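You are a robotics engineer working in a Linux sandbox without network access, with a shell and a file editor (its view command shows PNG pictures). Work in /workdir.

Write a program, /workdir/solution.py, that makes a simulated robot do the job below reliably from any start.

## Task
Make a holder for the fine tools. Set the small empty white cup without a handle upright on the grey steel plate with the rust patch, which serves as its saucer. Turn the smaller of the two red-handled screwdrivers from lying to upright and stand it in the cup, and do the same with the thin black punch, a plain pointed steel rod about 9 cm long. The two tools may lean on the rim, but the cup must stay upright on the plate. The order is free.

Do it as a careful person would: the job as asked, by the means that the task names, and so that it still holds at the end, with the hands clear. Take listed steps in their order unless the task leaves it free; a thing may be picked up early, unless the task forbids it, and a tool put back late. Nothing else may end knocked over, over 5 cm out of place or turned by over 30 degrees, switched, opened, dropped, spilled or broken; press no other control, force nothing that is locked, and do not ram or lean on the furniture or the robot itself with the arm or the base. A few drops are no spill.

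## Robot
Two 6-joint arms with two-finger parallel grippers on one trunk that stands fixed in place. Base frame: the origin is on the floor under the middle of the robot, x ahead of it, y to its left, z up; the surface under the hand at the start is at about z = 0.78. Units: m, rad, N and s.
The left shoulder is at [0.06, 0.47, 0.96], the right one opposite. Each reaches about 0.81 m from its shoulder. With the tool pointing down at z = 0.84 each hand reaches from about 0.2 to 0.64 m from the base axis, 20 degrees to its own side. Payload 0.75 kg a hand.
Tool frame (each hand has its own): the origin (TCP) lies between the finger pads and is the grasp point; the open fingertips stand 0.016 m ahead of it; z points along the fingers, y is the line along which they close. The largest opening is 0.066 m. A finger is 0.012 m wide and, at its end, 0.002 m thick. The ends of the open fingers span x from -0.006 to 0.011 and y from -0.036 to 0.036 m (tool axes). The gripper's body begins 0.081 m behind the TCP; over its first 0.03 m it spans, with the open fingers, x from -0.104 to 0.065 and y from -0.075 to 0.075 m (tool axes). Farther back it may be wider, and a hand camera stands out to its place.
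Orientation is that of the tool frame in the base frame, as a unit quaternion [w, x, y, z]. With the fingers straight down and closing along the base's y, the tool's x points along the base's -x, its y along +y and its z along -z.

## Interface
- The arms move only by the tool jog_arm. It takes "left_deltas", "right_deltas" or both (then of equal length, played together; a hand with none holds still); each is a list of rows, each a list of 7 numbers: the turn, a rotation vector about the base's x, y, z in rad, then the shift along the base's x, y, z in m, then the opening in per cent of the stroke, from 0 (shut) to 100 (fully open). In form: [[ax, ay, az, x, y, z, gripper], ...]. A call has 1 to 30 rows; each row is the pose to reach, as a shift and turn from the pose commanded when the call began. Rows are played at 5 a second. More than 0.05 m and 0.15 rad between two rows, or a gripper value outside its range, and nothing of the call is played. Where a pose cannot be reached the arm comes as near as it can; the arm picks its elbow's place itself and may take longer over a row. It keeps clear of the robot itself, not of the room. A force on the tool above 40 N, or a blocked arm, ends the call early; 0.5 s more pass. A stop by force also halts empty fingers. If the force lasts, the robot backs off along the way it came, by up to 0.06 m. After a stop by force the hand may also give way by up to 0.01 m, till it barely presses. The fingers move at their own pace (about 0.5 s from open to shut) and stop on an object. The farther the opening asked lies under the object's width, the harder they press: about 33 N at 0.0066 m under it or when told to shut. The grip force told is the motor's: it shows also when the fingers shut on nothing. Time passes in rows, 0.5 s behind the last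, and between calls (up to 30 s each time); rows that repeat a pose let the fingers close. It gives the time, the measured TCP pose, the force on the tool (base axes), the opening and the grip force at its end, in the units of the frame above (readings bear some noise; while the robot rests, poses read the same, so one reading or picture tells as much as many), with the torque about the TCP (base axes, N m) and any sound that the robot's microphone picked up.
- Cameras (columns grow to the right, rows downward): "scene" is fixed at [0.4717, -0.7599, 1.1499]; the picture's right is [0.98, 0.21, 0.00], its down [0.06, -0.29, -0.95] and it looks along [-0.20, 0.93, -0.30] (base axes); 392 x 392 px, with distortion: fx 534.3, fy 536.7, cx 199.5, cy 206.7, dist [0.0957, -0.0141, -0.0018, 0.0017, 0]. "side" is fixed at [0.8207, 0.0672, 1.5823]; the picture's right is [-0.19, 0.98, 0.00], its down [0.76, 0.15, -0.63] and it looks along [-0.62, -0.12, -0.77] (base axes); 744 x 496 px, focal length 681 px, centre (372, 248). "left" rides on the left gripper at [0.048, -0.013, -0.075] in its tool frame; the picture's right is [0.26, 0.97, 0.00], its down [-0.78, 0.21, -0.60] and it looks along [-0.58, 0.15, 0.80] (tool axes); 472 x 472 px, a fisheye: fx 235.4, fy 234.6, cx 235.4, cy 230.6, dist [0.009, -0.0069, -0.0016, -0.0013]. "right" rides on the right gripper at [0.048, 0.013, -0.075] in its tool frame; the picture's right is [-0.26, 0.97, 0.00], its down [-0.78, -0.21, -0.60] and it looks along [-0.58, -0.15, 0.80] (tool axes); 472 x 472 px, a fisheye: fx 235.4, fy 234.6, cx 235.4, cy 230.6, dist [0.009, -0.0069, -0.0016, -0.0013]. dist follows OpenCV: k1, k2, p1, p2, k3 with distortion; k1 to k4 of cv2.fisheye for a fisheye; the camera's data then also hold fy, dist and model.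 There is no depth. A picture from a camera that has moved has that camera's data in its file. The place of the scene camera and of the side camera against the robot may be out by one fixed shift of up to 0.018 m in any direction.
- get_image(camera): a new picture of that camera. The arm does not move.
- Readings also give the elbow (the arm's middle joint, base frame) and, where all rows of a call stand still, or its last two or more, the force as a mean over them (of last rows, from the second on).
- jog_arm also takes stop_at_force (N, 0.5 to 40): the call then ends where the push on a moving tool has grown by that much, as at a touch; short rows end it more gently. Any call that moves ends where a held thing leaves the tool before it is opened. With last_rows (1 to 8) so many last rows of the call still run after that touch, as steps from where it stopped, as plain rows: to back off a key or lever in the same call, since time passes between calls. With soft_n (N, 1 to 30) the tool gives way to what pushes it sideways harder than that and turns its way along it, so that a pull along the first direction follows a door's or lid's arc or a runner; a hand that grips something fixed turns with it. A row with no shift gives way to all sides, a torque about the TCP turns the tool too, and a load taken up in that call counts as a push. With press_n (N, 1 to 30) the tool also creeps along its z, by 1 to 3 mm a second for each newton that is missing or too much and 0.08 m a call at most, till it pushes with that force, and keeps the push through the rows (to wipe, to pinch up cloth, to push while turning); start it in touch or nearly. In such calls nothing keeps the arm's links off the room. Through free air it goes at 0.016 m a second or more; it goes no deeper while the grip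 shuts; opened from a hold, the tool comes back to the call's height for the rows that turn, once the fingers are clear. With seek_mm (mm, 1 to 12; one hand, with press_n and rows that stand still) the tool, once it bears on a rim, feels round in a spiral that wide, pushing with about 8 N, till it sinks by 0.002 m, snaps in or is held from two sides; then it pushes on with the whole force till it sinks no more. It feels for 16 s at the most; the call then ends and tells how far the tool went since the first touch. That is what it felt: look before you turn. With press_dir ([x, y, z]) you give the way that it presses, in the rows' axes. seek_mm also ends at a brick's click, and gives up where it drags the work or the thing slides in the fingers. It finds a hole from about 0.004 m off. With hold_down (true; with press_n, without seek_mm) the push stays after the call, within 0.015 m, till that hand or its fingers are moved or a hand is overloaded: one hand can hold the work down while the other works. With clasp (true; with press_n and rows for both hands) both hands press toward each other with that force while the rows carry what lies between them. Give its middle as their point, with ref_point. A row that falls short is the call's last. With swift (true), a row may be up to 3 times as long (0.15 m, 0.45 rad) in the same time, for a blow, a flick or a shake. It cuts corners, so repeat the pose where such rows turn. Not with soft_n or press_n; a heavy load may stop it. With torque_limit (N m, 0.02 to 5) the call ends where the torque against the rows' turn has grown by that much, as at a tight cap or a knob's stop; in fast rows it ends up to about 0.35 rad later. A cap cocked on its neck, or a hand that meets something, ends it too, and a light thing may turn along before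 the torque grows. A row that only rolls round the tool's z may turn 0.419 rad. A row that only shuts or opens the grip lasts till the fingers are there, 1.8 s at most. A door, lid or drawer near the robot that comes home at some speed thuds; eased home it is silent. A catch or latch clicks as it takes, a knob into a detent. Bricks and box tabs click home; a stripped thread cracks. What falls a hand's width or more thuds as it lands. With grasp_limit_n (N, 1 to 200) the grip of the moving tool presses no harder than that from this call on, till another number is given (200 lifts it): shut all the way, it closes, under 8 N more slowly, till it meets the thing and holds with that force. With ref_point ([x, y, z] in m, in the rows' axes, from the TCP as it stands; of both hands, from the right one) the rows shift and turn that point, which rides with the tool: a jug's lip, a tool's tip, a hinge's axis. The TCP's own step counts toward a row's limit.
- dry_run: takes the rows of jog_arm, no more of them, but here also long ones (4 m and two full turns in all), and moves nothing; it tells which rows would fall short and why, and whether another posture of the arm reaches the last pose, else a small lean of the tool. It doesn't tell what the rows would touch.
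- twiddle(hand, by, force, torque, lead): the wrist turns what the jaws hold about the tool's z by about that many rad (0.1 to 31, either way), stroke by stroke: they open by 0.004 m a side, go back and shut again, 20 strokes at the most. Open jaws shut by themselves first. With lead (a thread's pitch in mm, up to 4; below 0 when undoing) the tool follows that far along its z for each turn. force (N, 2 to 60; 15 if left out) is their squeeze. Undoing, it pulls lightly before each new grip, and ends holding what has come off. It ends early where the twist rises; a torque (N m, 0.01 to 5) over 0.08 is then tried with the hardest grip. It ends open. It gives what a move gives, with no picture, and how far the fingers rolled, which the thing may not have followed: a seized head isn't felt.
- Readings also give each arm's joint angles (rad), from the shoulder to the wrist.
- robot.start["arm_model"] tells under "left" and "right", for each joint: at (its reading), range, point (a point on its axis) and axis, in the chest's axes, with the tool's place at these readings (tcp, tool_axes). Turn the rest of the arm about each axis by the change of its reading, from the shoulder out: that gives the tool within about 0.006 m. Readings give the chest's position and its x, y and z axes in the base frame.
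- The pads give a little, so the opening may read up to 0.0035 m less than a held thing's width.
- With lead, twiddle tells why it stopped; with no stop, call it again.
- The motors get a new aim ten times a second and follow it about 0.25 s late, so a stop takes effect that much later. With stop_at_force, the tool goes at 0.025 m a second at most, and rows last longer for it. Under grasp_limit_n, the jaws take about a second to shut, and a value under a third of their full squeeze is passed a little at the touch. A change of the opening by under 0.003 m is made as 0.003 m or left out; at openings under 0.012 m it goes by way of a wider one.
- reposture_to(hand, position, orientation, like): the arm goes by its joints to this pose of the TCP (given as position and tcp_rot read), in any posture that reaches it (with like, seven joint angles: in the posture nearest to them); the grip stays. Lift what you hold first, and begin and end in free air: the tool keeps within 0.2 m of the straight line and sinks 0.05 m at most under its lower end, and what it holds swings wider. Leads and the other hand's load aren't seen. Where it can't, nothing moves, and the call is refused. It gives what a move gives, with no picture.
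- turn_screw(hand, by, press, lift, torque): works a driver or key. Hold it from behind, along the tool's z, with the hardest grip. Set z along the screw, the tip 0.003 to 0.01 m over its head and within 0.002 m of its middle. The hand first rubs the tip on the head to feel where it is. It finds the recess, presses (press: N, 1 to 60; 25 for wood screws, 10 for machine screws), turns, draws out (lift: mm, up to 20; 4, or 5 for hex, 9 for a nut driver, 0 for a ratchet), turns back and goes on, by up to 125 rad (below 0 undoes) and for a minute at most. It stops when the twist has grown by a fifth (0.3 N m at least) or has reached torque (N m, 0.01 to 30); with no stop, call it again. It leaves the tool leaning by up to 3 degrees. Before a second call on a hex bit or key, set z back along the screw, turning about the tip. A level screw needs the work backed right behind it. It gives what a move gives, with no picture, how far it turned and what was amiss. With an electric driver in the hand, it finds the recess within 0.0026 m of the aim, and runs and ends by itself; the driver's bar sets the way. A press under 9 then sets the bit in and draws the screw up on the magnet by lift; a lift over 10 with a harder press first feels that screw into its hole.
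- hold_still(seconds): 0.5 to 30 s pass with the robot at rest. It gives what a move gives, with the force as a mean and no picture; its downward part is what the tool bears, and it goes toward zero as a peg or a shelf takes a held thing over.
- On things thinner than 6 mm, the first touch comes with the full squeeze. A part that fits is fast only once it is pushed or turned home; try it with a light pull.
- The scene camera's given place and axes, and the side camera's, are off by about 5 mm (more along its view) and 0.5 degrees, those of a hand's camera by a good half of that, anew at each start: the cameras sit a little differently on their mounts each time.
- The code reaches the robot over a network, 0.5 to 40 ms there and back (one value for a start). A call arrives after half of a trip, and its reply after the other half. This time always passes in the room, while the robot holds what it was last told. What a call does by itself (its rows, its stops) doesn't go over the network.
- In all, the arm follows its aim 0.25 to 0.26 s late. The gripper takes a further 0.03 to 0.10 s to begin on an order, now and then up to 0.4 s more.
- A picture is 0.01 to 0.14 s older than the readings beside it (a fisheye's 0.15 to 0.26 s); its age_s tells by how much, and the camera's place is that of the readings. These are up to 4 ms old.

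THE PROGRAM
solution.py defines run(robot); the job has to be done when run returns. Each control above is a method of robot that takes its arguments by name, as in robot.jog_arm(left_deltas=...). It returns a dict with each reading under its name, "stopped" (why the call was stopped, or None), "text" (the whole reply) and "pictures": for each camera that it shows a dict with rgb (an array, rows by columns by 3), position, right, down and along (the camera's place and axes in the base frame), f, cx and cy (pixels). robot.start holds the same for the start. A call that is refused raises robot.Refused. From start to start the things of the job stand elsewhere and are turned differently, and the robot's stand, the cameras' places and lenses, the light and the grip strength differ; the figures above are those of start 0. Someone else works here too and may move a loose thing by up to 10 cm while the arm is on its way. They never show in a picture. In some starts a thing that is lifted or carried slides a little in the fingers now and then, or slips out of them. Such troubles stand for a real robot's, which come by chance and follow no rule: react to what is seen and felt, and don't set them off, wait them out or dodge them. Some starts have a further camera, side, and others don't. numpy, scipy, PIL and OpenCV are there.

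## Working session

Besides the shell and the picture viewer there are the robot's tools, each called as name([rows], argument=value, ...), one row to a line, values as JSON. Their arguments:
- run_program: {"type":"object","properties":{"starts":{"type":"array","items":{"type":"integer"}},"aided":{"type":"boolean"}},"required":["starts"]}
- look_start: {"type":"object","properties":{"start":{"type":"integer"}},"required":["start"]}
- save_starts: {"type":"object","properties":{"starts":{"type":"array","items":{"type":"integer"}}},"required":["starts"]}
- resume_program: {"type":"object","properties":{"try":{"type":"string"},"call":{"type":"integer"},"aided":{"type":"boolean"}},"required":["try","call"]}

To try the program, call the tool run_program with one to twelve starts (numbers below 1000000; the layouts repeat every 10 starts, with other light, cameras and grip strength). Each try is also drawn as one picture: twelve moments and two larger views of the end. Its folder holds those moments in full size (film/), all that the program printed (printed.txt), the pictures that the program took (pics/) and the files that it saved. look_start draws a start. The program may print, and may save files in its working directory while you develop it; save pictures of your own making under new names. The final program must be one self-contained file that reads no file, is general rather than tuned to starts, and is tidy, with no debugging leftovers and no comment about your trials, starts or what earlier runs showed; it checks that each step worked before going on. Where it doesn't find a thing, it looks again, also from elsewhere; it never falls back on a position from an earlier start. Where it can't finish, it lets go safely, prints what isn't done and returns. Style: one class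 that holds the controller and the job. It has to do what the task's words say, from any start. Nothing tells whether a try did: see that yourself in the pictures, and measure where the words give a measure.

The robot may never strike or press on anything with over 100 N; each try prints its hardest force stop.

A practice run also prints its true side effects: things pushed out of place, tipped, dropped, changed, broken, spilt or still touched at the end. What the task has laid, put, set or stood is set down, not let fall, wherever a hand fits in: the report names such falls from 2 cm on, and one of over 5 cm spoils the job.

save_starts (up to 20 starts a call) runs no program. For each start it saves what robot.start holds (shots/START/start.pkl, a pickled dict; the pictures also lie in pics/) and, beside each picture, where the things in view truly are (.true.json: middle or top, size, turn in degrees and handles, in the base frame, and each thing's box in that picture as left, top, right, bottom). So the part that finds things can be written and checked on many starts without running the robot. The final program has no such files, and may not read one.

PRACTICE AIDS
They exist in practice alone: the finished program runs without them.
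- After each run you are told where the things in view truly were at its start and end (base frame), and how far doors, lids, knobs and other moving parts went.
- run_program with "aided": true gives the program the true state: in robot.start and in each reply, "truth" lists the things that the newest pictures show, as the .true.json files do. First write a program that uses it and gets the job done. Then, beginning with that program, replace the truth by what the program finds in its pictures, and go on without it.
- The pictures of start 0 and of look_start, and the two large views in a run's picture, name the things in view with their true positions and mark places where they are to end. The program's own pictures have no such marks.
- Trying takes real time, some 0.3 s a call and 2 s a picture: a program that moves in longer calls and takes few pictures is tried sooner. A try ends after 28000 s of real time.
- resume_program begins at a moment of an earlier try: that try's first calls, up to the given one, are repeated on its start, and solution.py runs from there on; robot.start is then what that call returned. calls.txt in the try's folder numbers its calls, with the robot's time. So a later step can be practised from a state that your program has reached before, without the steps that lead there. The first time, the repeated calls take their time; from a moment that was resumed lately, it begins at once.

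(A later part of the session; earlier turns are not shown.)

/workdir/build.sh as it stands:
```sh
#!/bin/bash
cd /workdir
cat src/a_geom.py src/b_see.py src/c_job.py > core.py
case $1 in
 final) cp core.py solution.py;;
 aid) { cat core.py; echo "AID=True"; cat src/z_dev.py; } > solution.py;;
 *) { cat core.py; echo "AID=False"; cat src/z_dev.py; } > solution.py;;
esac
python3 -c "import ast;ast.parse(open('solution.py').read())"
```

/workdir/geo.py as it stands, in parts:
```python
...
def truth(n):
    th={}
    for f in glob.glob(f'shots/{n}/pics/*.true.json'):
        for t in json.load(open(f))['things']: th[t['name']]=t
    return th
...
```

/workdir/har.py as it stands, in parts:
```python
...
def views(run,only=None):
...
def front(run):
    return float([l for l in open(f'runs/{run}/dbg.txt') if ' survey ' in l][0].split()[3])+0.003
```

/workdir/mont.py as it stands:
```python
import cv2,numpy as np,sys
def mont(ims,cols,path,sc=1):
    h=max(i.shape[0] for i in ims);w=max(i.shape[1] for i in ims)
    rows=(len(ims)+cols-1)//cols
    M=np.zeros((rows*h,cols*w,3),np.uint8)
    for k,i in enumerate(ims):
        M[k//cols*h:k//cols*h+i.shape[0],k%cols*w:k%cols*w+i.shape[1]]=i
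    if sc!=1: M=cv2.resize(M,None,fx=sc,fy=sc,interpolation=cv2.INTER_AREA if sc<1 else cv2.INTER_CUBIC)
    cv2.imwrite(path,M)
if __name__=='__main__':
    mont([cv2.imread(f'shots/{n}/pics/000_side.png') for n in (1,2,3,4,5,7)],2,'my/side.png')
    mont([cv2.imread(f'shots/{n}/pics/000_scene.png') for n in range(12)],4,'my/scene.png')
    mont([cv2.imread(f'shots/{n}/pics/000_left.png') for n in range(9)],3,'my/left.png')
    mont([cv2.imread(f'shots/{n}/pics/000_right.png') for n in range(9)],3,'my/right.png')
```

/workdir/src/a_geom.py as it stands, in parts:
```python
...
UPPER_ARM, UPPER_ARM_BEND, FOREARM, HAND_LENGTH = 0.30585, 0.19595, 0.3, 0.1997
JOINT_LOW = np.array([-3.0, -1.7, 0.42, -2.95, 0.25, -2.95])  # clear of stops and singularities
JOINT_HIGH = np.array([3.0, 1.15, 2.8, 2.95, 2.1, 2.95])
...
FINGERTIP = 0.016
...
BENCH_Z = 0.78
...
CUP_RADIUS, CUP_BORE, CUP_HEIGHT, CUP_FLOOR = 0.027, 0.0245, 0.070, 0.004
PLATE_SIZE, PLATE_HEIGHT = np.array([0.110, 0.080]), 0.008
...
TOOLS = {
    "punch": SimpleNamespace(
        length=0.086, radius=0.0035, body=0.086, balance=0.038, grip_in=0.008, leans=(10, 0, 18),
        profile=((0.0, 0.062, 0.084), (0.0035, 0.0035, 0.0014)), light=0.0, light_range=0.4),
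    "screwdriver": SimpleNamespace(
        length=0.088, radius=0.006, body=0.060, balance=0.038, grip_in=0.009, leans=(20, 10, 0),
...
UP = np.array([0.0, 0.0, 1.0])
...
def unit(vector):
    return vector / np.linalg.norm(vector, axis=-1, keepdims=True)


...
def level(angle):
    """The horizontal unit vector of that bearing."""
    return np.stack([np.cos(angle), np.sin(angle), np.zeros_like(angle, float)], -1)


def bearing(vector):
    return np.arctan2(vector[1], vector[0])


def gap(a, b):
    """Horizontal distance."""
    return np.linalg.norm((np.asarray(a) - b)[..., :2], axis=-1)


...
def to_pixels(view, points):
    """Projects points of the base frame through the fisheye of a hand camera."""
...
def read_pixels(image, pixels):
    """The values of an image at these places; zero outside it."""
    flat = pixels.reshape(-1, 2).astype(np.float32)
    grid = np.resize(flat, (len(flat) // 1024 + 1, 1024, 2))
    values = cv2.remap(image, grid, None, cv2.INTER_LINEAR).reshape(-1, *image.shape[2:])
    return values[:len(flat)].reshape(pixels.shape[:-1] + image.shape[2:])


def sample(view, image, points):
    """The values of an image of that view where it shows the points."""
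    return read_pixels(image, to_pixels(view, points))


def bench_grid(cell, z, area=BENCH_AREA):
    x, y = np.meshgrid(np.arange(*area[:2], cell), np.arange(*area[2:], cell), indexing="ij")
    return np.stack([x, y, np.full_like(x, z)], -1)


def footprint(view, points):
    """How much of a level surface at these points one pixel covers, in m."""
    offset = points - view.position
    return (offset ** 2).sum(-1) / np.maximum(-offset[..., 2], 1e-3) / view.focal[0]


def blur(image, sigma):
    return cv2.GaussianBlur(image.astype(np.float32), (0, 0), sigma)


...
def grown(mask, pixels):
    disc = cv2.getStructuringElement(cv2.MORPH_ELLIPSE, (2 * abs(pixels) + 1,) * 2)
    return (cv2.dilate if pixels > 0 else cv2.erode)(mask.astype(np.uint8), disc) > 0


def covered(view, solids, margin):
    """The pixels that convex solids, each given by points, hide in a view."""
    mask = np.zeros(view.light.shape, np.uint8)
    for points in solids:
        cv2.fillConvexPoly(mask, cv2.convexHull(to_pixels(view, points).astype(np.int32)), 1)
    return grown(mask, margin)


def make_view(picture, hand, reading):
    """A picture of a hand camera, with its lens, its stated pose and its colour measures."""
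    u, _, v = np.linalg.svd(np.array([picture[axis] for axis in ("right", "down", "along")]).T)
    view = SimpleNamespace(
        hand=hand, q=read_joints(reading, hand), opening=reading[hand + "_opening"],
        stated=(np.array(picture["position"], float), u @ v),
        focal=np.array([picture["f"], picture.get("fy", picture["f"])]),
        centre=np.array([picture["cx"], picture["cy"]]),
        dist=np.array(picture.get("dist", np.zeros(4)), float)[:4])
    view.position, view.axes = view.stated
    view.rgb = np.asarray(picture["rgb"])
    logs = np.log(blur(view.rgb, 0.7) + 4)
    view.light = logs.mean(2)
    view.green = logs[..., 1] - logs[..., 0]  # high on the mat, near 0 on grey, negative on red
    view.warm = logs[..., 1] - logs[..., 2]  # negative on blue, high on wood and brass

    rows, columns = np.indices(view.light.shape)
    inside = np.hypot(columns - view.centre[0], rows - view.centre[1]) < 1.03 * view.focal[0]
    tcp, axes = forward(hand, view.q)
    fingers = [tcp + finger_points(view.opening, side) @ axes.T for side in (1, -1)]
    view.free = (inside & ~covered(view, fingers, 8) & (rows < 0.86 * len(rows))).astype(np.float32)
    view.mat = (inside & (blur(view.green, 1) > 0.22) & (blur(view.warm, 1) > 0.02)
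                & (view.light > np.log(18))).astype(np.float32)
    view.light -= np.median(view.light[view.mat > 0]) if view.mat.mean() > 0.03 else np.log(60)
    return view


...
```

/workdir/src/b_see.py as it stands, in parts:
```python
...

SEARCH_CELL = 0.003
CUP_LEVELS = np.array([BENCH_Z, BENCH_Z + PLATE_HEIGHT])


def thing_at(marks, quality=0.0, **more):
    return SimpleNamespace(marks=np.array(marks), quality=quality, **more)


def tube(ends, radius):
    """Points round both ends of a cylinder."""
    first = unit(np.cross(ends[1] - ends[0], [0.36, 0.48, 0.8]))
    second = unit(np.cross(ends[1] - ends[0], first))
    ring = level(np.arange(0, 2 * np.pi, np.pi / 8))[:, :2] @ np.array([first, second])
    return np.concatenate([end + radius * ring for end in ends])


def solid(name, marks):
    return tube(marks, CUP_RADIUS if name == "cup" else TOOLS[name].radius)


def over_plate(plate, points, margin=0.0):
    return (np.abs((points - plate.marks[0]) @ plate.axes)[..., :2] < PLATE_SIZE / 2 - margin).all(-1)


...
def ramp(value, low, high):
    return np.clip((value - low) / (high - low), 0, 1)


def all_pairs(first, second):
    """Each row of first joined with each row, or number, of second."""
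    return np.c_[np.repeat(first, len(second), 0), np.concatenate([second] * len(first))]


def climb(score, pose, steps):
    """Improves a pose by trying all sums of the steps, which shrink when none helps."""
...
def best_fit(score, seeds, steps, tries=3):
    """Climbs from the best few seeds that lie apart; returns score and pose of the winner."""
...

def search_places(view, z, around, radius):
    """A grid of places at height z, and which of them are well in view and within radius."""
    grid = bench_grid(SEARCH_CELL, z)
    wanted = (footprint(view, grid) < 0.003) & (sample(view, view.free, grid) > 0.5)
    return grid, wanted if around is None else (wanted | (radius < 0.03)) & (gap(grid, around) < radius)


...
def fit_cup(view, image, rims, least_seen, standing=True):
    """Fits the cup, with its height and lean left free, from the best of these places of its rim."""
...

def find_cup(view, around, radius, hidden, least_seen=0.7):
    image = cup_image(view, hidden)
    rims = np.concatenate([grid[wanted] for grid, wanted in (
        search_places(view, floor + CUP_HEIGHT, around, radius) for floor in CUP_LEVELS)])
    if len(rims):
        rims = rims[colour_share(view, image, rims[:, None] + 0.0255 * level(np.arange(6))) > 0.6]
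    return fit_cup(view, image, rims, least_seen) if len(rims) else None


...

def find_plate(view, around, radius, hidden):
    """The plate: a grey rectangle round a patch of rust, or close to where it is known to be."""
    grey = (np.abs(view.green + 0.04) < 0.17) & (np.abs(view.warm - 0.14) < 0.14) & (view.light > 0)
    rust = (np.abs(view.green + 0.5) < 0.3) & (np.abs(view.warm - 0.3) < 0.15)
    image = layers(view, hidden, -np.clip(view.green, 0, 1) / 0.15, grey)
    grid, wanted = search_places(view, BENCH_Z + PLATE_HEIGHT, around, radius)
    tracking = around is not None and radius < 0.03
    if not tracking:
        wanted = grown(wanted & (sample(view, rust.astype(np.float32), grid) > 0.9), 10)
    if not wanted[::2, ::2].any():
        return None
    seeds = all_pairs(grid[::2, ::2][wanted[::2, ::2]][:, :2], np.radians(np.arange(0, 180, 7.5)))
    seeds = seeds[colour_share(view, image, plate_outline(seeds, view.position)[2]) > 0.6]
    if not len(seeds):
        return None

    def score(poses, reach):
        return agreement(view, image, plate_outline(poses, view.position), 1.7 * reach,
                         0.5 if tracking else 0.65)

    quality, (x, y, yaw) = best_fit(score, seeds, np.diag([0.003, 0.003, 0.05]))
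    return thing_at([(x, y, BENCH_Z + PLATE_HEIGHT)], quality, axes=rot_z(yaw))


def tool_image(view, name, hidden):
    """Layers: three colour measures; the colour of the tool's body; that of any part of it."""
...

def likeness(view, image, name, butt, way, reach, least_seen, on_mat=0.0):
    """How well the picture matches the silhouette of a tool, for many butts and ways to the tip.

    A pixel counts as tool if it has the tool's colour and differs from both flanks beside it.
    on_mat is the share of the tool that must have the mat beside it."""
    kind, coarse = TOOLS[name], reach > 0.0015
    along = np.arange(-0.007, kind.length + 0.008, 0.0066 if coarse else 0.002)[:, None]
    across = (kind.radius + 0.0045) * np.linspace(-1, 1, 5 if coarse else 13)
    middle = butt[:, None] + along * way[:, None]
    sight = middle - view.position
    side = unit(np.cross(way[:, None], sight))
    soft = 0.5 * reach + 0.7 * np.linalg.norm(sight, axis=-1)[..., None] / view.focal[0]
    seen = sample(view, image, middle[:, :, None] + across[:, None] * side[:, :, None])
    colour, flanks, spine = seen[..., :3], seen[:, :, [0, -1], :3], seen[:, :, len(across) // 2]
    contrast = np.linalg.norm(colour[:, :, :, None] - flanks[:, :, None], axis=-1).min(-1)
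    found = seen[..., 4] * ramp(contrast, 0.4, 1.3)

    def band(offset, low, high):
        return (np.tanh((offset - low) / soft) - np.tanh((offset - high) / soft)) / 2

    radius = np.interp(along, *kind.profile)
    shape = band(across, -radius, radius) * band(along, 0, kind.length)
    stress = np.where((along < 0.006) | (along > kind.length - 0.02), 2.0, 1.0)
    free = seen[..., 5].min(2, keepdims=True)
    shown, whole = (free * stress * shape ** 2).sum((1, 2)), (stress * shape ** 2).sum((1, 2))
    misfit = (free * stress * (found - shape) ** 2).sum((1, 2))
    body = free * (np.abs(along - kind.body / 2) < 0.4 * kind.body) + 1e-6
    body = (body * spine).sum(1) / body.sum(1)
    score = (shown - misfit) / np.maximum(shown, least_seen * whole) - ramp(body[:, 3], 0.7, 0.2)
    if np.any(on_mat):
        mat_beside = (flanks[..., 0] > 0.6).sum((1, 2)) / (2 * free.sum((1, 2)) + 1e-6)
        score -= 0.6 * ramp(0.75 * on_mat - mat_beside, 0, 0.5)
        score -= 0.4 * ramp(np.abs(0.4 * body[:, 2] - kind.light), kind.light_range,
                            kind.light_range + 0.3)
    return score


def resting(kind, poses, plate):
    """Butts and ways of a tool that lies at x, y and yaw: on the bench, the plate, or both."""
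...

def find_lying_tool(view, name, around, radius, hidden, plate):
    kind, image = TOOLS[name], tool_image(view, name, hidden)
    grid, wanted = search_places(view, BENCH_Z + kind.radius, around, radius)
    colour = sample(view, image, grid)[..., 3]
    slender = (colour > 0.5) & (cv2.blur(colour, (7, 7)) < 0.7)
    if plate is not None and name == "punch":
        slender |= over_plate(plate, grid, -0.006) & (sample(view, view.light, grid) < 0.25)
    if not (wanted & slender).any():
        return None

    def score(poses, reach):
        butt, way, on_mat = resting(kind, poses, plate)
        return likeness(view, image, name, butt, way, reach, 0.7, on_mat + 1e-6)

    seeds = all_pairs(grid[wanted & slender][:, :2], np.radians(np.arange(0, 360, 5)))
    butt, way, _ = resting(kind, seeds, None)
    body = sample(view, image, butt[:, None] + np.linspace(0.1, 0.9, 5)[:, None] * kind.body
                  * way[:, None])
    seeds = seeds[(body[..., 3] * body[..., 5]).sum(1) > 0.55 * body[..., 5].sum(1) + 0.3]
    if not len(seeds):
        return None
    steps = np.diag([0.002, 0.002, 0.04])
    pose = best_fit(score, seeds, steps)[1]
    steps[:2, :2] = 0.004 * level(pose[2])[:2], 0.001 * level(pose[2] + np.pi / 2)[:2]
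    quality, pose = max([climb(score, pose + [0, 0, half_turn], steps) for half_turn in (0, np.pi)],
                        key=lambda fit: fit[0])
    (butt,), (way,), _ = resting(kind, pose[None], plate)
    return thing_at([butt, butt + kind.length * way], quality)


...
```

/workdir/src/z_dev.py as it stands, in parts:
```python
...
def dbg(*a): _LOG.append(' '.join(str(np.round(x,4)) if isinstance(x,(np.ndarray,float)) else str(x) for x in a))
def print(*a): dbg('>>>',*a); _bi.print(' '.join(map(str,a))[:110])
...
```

View /workdir/my/v.png

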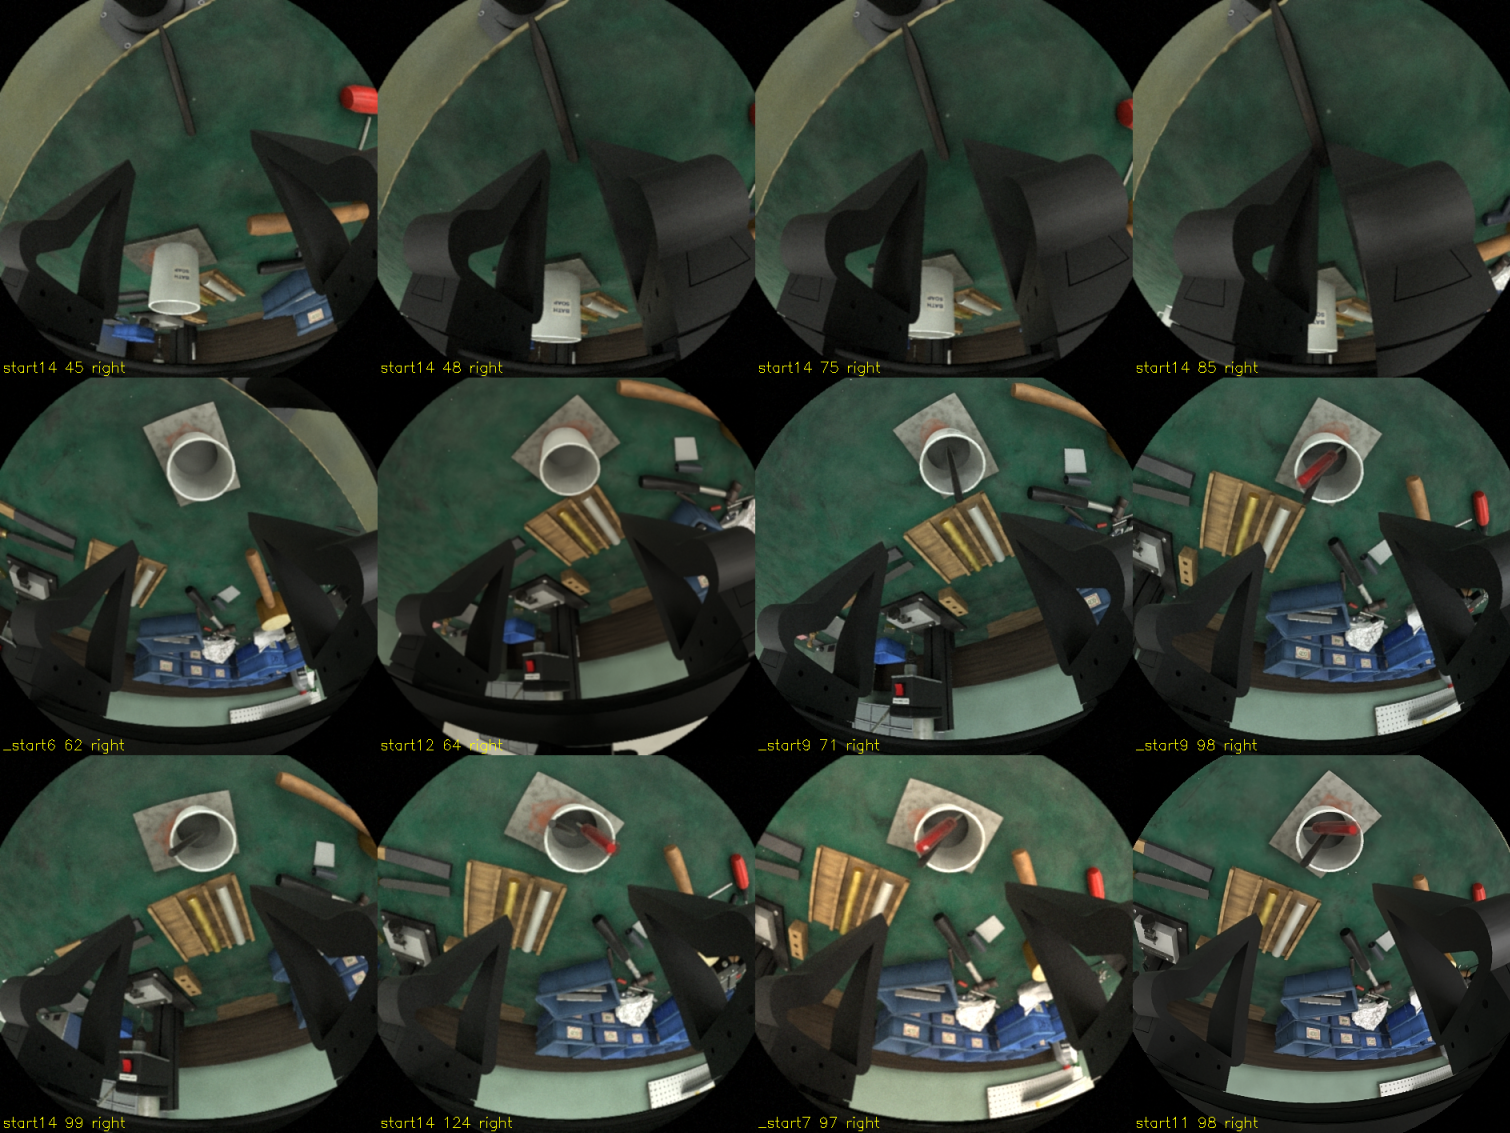

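```bash
cd /workdir && cp -r src src_007 && python3 - <<'E'
s=open('src/b_see.py').read()
i=s.index('def find_lying_tool')
s=s[:i]+'''def find_lying_tool(view, name, known, radius, hidden, plate):
    """A tool that lies flat.  Close to a known place it counts as unmoved where its ends are hid."""
    kind, image = TOOLS[name], tool_image(view, name, hidden)

    def score(poses, reach):
        butt, way, on_mat = resting(kind, poses, plate)
        value = likeness(view, image, name, butt, way, reach, on_mat)
        if radius == NEARBY:
            value -= 12 * np.abs(((butt - known.marks[0]) * way).sum(1))
        return value

    def refine(pose):
        along, across = level(pose[2]), level(pose[2] + np.pi / 2)
        return climb(score, pose, np.array([0.004 * along, 0.001 * across, 0.03 * UP]))

    if radius == NEARBY:
        way = unit(known.marks[1] - known.marks[0])
        shifts = np.arange(-0.008, 0.009, 0.002)[:, None] * np.cross(UP, way)
        seeds = all_pairs((known.marks[0] + kind.body / 2 * way + shifts)[:, :2],
                          bearing(way) + np.radians(np.arange(-12, 13, 3)))
        quality, pose = refine(seeds[score(seeds, 0.002).argmax()])
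    else:
        seeds = lying_seeds(view, image, name, known, radius, plate)
        if not len(seeds):
            return None
        pose = best_fit(score, seeds, np.diag([0.002, 0.002, 0.04]))[1]
        quality, pose = max(refine(pose), refine(pose + np.pi * UP), key=lambda fit: fit[0])
    (butt,), (way,), _ = resting(kind, pose[None], plate)
    return thing_at([butt, butt + kind.length * way], quality)


def evidence(view, image, name, butt, way, start):
    """For many poses of a tool: by how many pixels its spine is borne out, and how many are seen.

    A wrong colour counts against a pose; the right one counts where it stands out from the
    flanks.  So a background of the tool's own colour says nothing either way."""
    kind = TOOLS[name]
    along = np.linspace(start, kind.body, 36)[:, None]
    spine = butt[:, None] + along * way[:, None]
    side = unit(np.cross(way[:, None], spine - view.position))
    across = np.interp(along, *kind.profile) * [-0.45, 0, 0.45, -1, 1] + [0, 0, 0, -0.003, 0.003]
    pixels = to_pixels(view, spine[:, :, None] + across[..., None] * side[:, :, None])
    seen = read_pixels(image, pixels)
    core, flanks = seen[:, :, :3], seen[:, :, 3:, :3]
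    found = core[..., 3] * standing_out(core[..., :3], flanks) - (1 - core[..., 3])
    length = core[..., 5].min(-1) * np.linalg.norm(np.gradient(pixels[:, :, 1], axis=1), axis=-1)
    return (length * found.mean(-1)).sum(1), length.sum(1)


def cup_wall(view, cup):
    """The pixels in which the cup's wall hides its inside."""
    points = solid("cup", cup.marks)
    return covered(view, [points], 2) & ~covered(view, [tube(cup.marks, CUP_BORE)[16:]], -1)


def find_held_tool(views, hand, held, tcp, axes, cup=None):
    """A tool in the fingers, which may have slid along itself and swung about the pinch.

    Its marks, as given and as returned, are in the tool frame.  The third number of a pose takes
    up the small error between the hands.  The cup is given if the tool reaches into it."""
    way = unit(held.marks[1] - held.marks[0])
    overhang = ((0, 0, FINGERTIP - 0.004) - held.marks[0]) @ way
    images = [tool_image(view, held.name, ()) for view in views]
    for view, image in zip(views, images):
        if view.hand == hand:
            image[..., -1] = view.inside
        if cup is not None:
            image[..., -1] *= ~cup_wall(view, cup)

    def butt_and_way(poses):
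        swung = Rotation.from_rotvec(poses[:, 1:2] * [0, -1, 0]).apply(way)
        return held.marks[0] + overhang * way + (poses[:, :1] - overhang) * swung, swung

    def weigh(poses):
        butt, swung = butt_and_way(poses)
        astray = poses[:, 2:] * np.cross(axes @ way, axes[:, 1])
        return np.sum([evidence(view, image, held.name,
                                tcp + butt @ axes.T + astray * (view.hand != hand), swung @ axes.T,
                                0.0 if view.hand == hand else overhang + 0.012)
                       for view, image in zip(views, images)], axis=0)

    def score(poses, _):
        # Both slide and swing mostly go the way of gravity.
        return weigh(poses)[0] - np.maximum(poses * (900, 14, 400), -poses * (3000, 40, 400)).sum(1)

    seeds = np.array(list(product((0, 0.004, 0.008, 0.012), np.radians(np.arange(-21, 100, 3)),
                                  (-0.003, 0, 0.003))))
    pose = climb(score, seeds[score(seeds, None).argmax()], np.diag([0.002, 0.04, 0.002]))[1]
    (butt,), (swung,) = butt_and_way(pose[None])
    (found,), (seen,) = weigh(pose[None])
    return thing_at([butt, butt + TOOLS[held.name].length * swung], found / max(seen, 20))


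def find_standing_tool(sightings, name):
    """A tool that stands tip down on the floor of the cup; a sighting is a view and the cup in it."""
    kind, images = TOOLS[name], []
    for view, cup in sightings:
        images.append(tool_image(view, name, ()))
        images[-1][..., -1] *= ~cup_wall(view, cup)
        if name == "punch":
            images[-1][..., -1] *= ~grown(tool_image(view, "screwdriver", ())[..., 3] > 0.5, 2)

    def butt_and_way(poses, cup):
        foot = cup.marks[0] + np.c_[poses[:, :2], np.full(len(poses), CUP_FLOOR)]
        way = unit(foot - cup.marks[1] - np.c_[poses[:, 2:], np.zeros(len(poses))])
        return foot - kind.length * way, way

    def weigh(poses):
        return np.array([evidence(view, image, name, *butt_and_way(poses, cup), 0.0)
                         for (view, cup), image in zip(sightings, images)])

    def score(poses, _):
        outside = (np.maximum(np.hypot(*poses[:, :2].T) - CUP_BORE, 0)
                   + np.maximum(np.hypot(*poses[:, 2:].T) + kind.radius - CUP_BORE, 0))
        return weigh(poses)[:, 0].sum(0) - 5000 * outside

    feet = np.array(list(product(np.arange(-0.021, 0.022, 0.0035), repeat=2)))
    leans = (CUP_BORE - kind.radius) * level(np.radians(np.arange(0, 360, 10)))[:, :2]
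    pose = best_fit(score, all_pairs(feet, leans), 0.002 * np.eye(4), 2)[1]
    (butt,), (way,) = butt_and_way(pose[None], sightings[-1][1])
    found, seen = weigh(pose[None]).sum(0)[:, 0]
    return thing_at([butt, butt + kind.length * way], found / max(seen, 30 * len(sightings)))
'''
s=s.replace('''def find_lying_tool(view, name, known''','''def lying_seeds(view, image, name, known, radius, plate):
    """Poses in which a lying tool's body would cover a slender patch of its colour."""
    kind = TOOLS[name]
    grid, wanted = search_places(view, BENCH_Z + kind.radius, known, radius)
    colour = sample(view, image, grid)[..., 3]
    slender = (colour > 0.5) & (cv2.blur(colour, (7, 7)) < 0.7)
    if plate is not None and name == "punch":
        slender |= over_plate(plate, grid, -0.006) & (sample(view, view.light, grid) < 0.25)
    seeds = all_pairs(grid[wanted & slender][:, :2], np.radians(np.arange(0, 360, 5)))
    if not len(seeds):
        return seeds
    butt, way, _ = resting(kind, seeds, None)
    along = kind.body * np.linspace(0.1, 0.9, 5)[:, None]
    body = sample(view, image, butt[:, None] + along * way[:, None])
    return seeds[(body[..., 3] * body[..., 5]).sum(1) > 0.55 * body[..., 5].sum(1) + 0.3]


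def find_lying_tool(view, name, known''')
s=s.replace('''SEARCH_CELL = 0.003
''','''SEARCH_CELL = 0.003
NEARBY = 0.015  # the radius of a search that only confirms a known place
''')
s=s.replace('''def all_pairs(first, second):
    """Each row of first joined with each row, or number, of second."""
    return np.c_[np.repeat(first, len(second), 0), np.concatenate([second] * len(first))]
''','''def all_pairs(first, second):
    """Each row of first joined with each row, or number, of second."""
    return np.c_[np.repeat(first, len(second), 0),
                 second[np.tile(np.arange(len(second)), len(first))]]
''')
s=s.replace('''def search_places(view, z, around, radius):
    """A grid of places at height z, and which of them are well in view and within radius."""
    grid = bench_grid(SEARCH_CELL, z)
    wanted = (footprint(view, grid) < 0.003) & (sample(view, view.free, grid) > 0.5)
    return grid, wanted if around is None else (wanted | (radius < 0.03)) & (gap(grid, around) < radius)
''','''def search_places(view, z, known, radius):
    """A grid of places at height z, and which are well in view and within radius of known."""
    grid = bench_grid(SEARCH_CELL, z)
    wanted = (footprint(view, grid) < 0.003) & (sample(view, view.free, grid) > 0.5)
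    if known is not None:
        wanted = (wanted | (radius == NEARBY)) & (gap(grid, known.marks.mean(0)) < radius)
    return grid, wanted
''')
s=s.replace('''def find_cup(view, around, radius, hidden, least_seen=0.7):''','''def find_cup(view, known, radius, hidden):''')
s=s.replace("search_places(view, floor + CUP_HEIGHT, around, radius)","search_places(view, floor + CUP_HEIGHT, known, radius)")
s=s.replace("    return fit_cup(view, image, rims, least_seen) if len(rims) else None","    return fit_cup(view, image, rims, 0.7) if len(rims) else None")
s=s.replace("def find_plate(view, around, radius, hidden):","def find_plate(view, known, radius, hidden):")
s=s.replace("""search_places(view, BENCH_Z + PLATE_HEIGHT, around, radius)
    tracking = around is not None and radius < 0.03
    if not tracking:""","""search_places(view, BENCH_Z + PLATE_HEIGHT, known, radius)
    if radius != NEARBY:""")
s=s.replace("0.5 if tracking else 0.65","0.5 if radius == NEARBY else 0.65")
s=s.replace('''def likeness(view, image, name, butt, way, reach, least_seen, on_mat=0.0):''','''def standing_out(colours, flanks):
    """From 0 to 1: how far colours are from every blend of the two flanks beside them."""
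    offset, span = colours - flanks[..., :1, :], flanks[..., 1:, :] - flanks[..., :1, :]
    share = np.clip((offset * span).sum(-1) / ((span * span).sum(-1) + 1e-6), 0, 1)
    return ramp(np.linalg.norm(offset - share[..., None] * span, axis=-1), 0.4, 1.3)


def likeness(view, image, name, butt, way, reach, on_mat):''')
s=s.replace('''    contrast = np.linalg.norm(colour[:, :, :, None] - flanks[:, :, None], axis=-1).min(-1)
    found = seen[..., 4] * ramp(contrast, 0.4, 1.3)
''','''    found = seen[..., 4] * standing_out(colour, flanks)
''')
s=s.replace('''    score = (shown - misfit) / np.maximum(shown, least_seen * whole) - ramp(body[:, 3], 0.7, 0.2)
    if np.any(on_mat):
        mat_beside = (flanks[..., 0] > 0.6).sum((1, 2)) / (2 * free.sum((1, 2)) + 1e-6)
        score -= 0.6 * ramp(0.75 * on_mat - mat_beside, 0, 0.5)
        score -= 0.4 * ramp(np.abs(0.4 * body[:, 2] - kind.light), kind.light_range,
                            kind.light_range + 0.3)
    return score
''','''    mat_beside = (flanks[..., 0] > 0.6).sum((1, 2)) / (2 * free.sum((1, 2)) + 1e-6)
    return ((shown - misfit) / np.maximum(shown, 0.7 * whole) - ramp(body[:, 3], 0.7, 0.2)
            - 0.6 * ramp(0.75 * on_mat - mat_beside, 0, 0.5)
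            - 0.4 * ramp(np.abs(0.4 * body[:, 2] - kind.light) - kind.light_range, 0, 0.3))
''')
open('src/b_see.py','w').write(s)
s=open('src/a_geom.py').read()
s=s.replace("""    inside = np.hypot(columns - view.centre[0], rows - view.centre[1]) < 1.03 * view.focal[0]
""","""    view.inside = np.hypot(columns - view.centre[0], rows - view.centre[1]) < 1.03 * view.focal[0]
""")
s=s.replace("""    view.free = (inside & ~covered(view, fingers, 8) & (rows < 0.86 * len(rows))).astype(np.float32)
    view.mat = (inside & (blur""","""    view.free = np.float32(view.inside & ~covered(view, fingers, 8) & (rows < 0.86 * len(rows)))
    view.mat = (view.inside & (blur""")
s=s.replace("[-3.0, -1.7, 0.42,","[-3.0, -1.7, 0.7,")
open('src/a_geom.py','w').write(s)
E
./build.sh dev
cat > t14.py <<'E'
# held tool, own view only, vs truth
from har import *
import re,sys
for run in sorted(os.listdir('runs')):
    if not run.startswith(('006','007')): continue
    L=open(f'runs/{run}/dbg.txt').read().split('\n'); cur=None; items=[]
    for j,l in enumerate(L):
        m=re.match(r'(\d+) update_held (punch|screwdriver)',l)
        if m: items.append((int(m[1]),m[2]))
    if not items: continue
    V={v.call:v for v in views(run,{c for c,_ in items}|{c-2 for c,_ in items})}
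    for c,name in items:
        if c-2 in V and V[c-2].tcp[2]<0.805:
            v=V[c-2]; ln=[l for j,l in enumerate(L) if l.startswith(f'{c-2} update {name}')][0]; j=L.index(ln)
            marks=np.array(eval(L[j-1][L[j-1].index('[['):-1])); off=np.array(v.truth[name]['centre'])-marks.mean(0)
            held=thing_at((marks-v.tcp)@v.tool,name=name)
        v=V[c]; t=time.time(); f=find_held_tool([v],v.hand,held,v.tcp,v.tool)
        mid=v.tcp+v.tool@f.marks.mean(0); e=(np.array(v.truth[name]['centre'])-off-mid)@v.tool
        w=f.marks[1]-f.marks[0]; w0=held.marks[1]-held.marks[0]
        print(run,c,name[:5],'q %.2f'%f.quality,'swing %.0f'%np.degrees(np.arctan2(w0[0],w0[2])-np.arctan2(w[0],w[2])),'butt',((f.marks[0]-held.marks[0])*1000).round(1),'err',(e*1000).round(1),'%.2fs'%(time.time()-t))
E
python3 t14.py
```

```text
006_start0 65 punch q 0.93 swing 0 butt [ 0.2 -0.   0. ] err [-0.8 -0.  -0.9] 0.03s
006_start0 67 punch q 0.92 swing 2 butt [ 1.  -0.  -0.1] err [ 4.5  3.3 -2.5] 0.03s
006_start0 69 punch q 0.90 swing -1 butt [ 0.3 -0.   0.1] err [ 4.6 -2.1 -1.1] 0.03s
006_start0 90 screw q 0.88 swing 2 butt [ 0.1  0.  -0.2] err [ 0.1 -1.4 -1.1] 0.02s
006_start0 92 screw q 0.83 swing -0 butt [ 0.4 -0.   0.1] err [ 2.2 -5.8 -1.8] 0.03s
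006_start0 94 screw q 0.79 swing 0 butt [0. 0. 0.] err [ 3.6 -3.3 -6.8] 0.02s
006_start0 98 screw q 0.84 swing 5 butt [ 3.5 -0.   1. ] err [  3.1  -3.8 -10.6] 0.03s
006_start0 130 screw q 0.89 swing 4 butt [1.2 0.  0.4] err [-0.5 -0.1 -3.4] 0.03s
006_start0 132 screw q 0.78 swing 9 butt [0.8 0.  0.1] err [  1.4  -6.2 -10.1] 0.03s
006_start0 136 screw q 0.67 swing 9 butt [1.9 0.  0.6] err [  0.9  -7.3 -12.4] 0.02s
006_start0 139 screw q 0.80 swing 4 butt [1.2 0.  0.3] err [-0.4 -6.1 -8.2] 0.03s
007_start11 53 punch q 0.90 swing -0 butt [-0.5 -0.  -0.1] err [-0.4  0.1  0.8] 0.02s
007_start11 55 punch q 0.86 swing -3 butt [-2.  -0.   0.1] err [ 4.4 -1.   3.6] 0.03s
007_start11 60 punch q 0.75 swing -3 butt [1.4 0.  0.5] err [-1.1 -1.7  4.3] 0.02s
007_start11 82 screw q 0.93 swing 5 butt [ 1.5 -0.   0.2] err [-0.8 -0.1 -3.7] 0.02s
007_start11 84 screw q 0.60 swing 1 butt [ 0.5 -0.   0.1] err [-5.   1.8  6.1] 0.02s
007_start11 90 screw q 0.71 swing 3 butt [ 0.1  0.  -0.2] err [-3.2  0.2  4.7] 0.02s
007_start12 130 screw q 0.80 swing 1 butt [ 0.   0.  -0.1] err [-0.3  0.1 -0.2] 0.04s
007_start12 164 screw q 0.82 swing 5 butt [ 0.7 -0.  -0.2] err [-0.1 -0.1 -3.9] 0.03s
007_start12 166 screw q 0.64 swing 55 butt [ 4.7 -0.  -0.9] err [ 7.4 -2.3 -1.2] 0.03s
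007_start12 210 screw q 0.87 swing 0 butt [ 0.  0. -0.] err [1.3 1.2 0.7] 0.02s
007_start12 212 screw q 0.80 swing 6 butt [ 1.1 -0.   0.5] err [-0.8 -2.6 -6.4] 0.03s
007_start13 54 punch q 0.73 swing -1 butt [-3.8 -0.1 -0.3] err [ 3.2 -0.6  1.2] 0.03s
007_start13 56 punch q 0.76 swing -8 butt [-1.3 -0.   1. ] err [-0.8  0.7  6.1] 0.02s
007_start13 58 punch q 0.84 swing -4 butt [-1.3 -0.   0.4] err [0.9 0.7 4.9] 0.03s
007_start13 83 screw q 0.89 swing 4 butt [1.1 0.  0.1] err [ 0.7 -0.3 -4. ] 0.03s
007_start13 85 screw q 0.90 swing 1 butt [ 0.   0.  -0.1] err [-2.2  4.8 -0.7] 0.03s
007_start13 88 screw q 0.83 swing 3 butt [1.9 0.  0.5] err [-3.4  4.2  1.6] 0.03s
007_start14 87 punch q 0.92 swing 1 butt [-1.7  0.   0. ] err [ 1.6  0.2 -1. ] 0.05s
007_start14 89 punch q 0.87 swing 9 butt [-1.3  0.   0.1] err [ 1.   2.8 -4.2] 0.05s
007_start14 92 punch q 0.62 swing 14 butt [-1.5  0.   0.2] err [ -0.4  -0.8 -11. ] 0.05s
007_start14 112 screw q 0.91 swing 5 butt [ 2.1 -0.   0.3] err [-0.4  0.4 -3.7] 0.05s
007_start14 114 screw q 0.89 swing 0 butt [ 0.6 -0.   0.2] err [-0.2  0.9 -1.7] 0.05s
007_start14 116 screw q 0.89 swing 2 butt [ 3.1 -0.   1. ] err [-2.4 -0.  -4.8] 0.05s
007_start6 79 screw q 0.89 swing 4 butt [ 0.2  0.  -0.5] err [ 0.9 -0.9 -2.3] 0.02s
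007_start6 81 screw q 0.74 swing 8 butt [ 1.3  0.  -0.5] err [ 1.8 -1.1 -6.6] 0.03s
007_start6 84 screw q 0.81 swing 2 butt [ 0.1  0.  -0.3] err [-1.5 -2.9 -3.6] 0.02s
007_start7 57 punch q 0.95 swing 0 butt [-0.5 -0.  -0.1] err [0.2 0.2 0.6] 0.02s
007_start7 59 punch q 0.70 swing -18 butt [-5.  -0.   2.9] err [ 6.1  1.3 11.6] 0.03s
007_start7 63 punch q 0.66 swing -19 butt [-0.   0.   2.5] err [ 2.   1.4 12.2] 0.02s
007_start7 85 screw q 0.90 swing 6 butt [ 1.3 -0.   0.1] err [ 0.9 -0.2 -4.6] 0.03s
007_start7 87 screw q 0.82 swing 2 butt [ 0.1  0.  -0.2] err [-0.7  2.8 -2. ] 0.02s
007_start7 89 screw q 0.80 swing 5 butt [ 1.5 -0.   0.2] err [-2.6  2.6 -3.3] 0.03s
007_start8 53 punch q 0.86 swing 1 butt [3.7 0.1 0.5] err [-3.6  0.4 -1.4] 0.03s
007_start8 55 punch q 0.81 swing 6 butt [6.  0.1 0.7] err [-4.3 -1.8  0.8] 0.02s
007_start8 60 punch q 0.45 swing 15 butt [ 1.2  0.  -2.1] err [ 6.4  4.1 -2.5] 0.02s
007_start8 82 screw q 0.81 swing 6 butt [ 1.1  0.  -0.1] err [ 0.5  0.4 -5.4] 0.03s
007_start8 84 screw q 0.81 swing 33 butt [ 3.   0.  -1.6] err [ 3.1  3.7 -6. ] 0.02s
007_start8 88 screw q 0.82 swing 23 butt [ 2.7  0.  -0.7] err [-1.9  3.9  0.8] 0.02s
007_start8 122 screw q 0.86 swing 2 butt [ 0.1  0.  -0.2] err [ 1.9  0.2 -1.7] 0.02s
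007_start8 124 screw q 0.79 swing 3 butt [ 2.  -0.   0.4] err [-1.6 -2.8 -3.6] 0.02s
007_start8 126 screw q 0.66 swing -5 butt [-0.2  0.   0.6] err [-1.3 -0.7  3. ] 0.02s
007_start9 58 punch q 0.85 swing 12 butt [4.4 0.1 0.1] err [-2.5  1.1 -8.9] 0.03s
007_start9 60 punch q 0.83 swing 19 butt [ 2.6  0.  -1.4] err [  2.7   1.1 -12.4] 0.02s
007_start9 64 punch q 0.73 swing 19 butt [ 3.5  0.  -0.9] err [  2.6   1.3 -13.6] 0.02s
007_start9 84 screw q 0.69 swing -4 butt [-0.   0.   0.7] err [-0.6 -0.7  2.9] 0.02s
007_start9 86 screw q 0.71 swing -4 butt [-0.2  0.   0.6] err [-0.5  2.4 -0.4] 0.02s
007_start9 90 screw q 0.73 swing -3 butt [-0.1  0.   0.4] err [-0.7  0.8 -1.2] 0.02s
```

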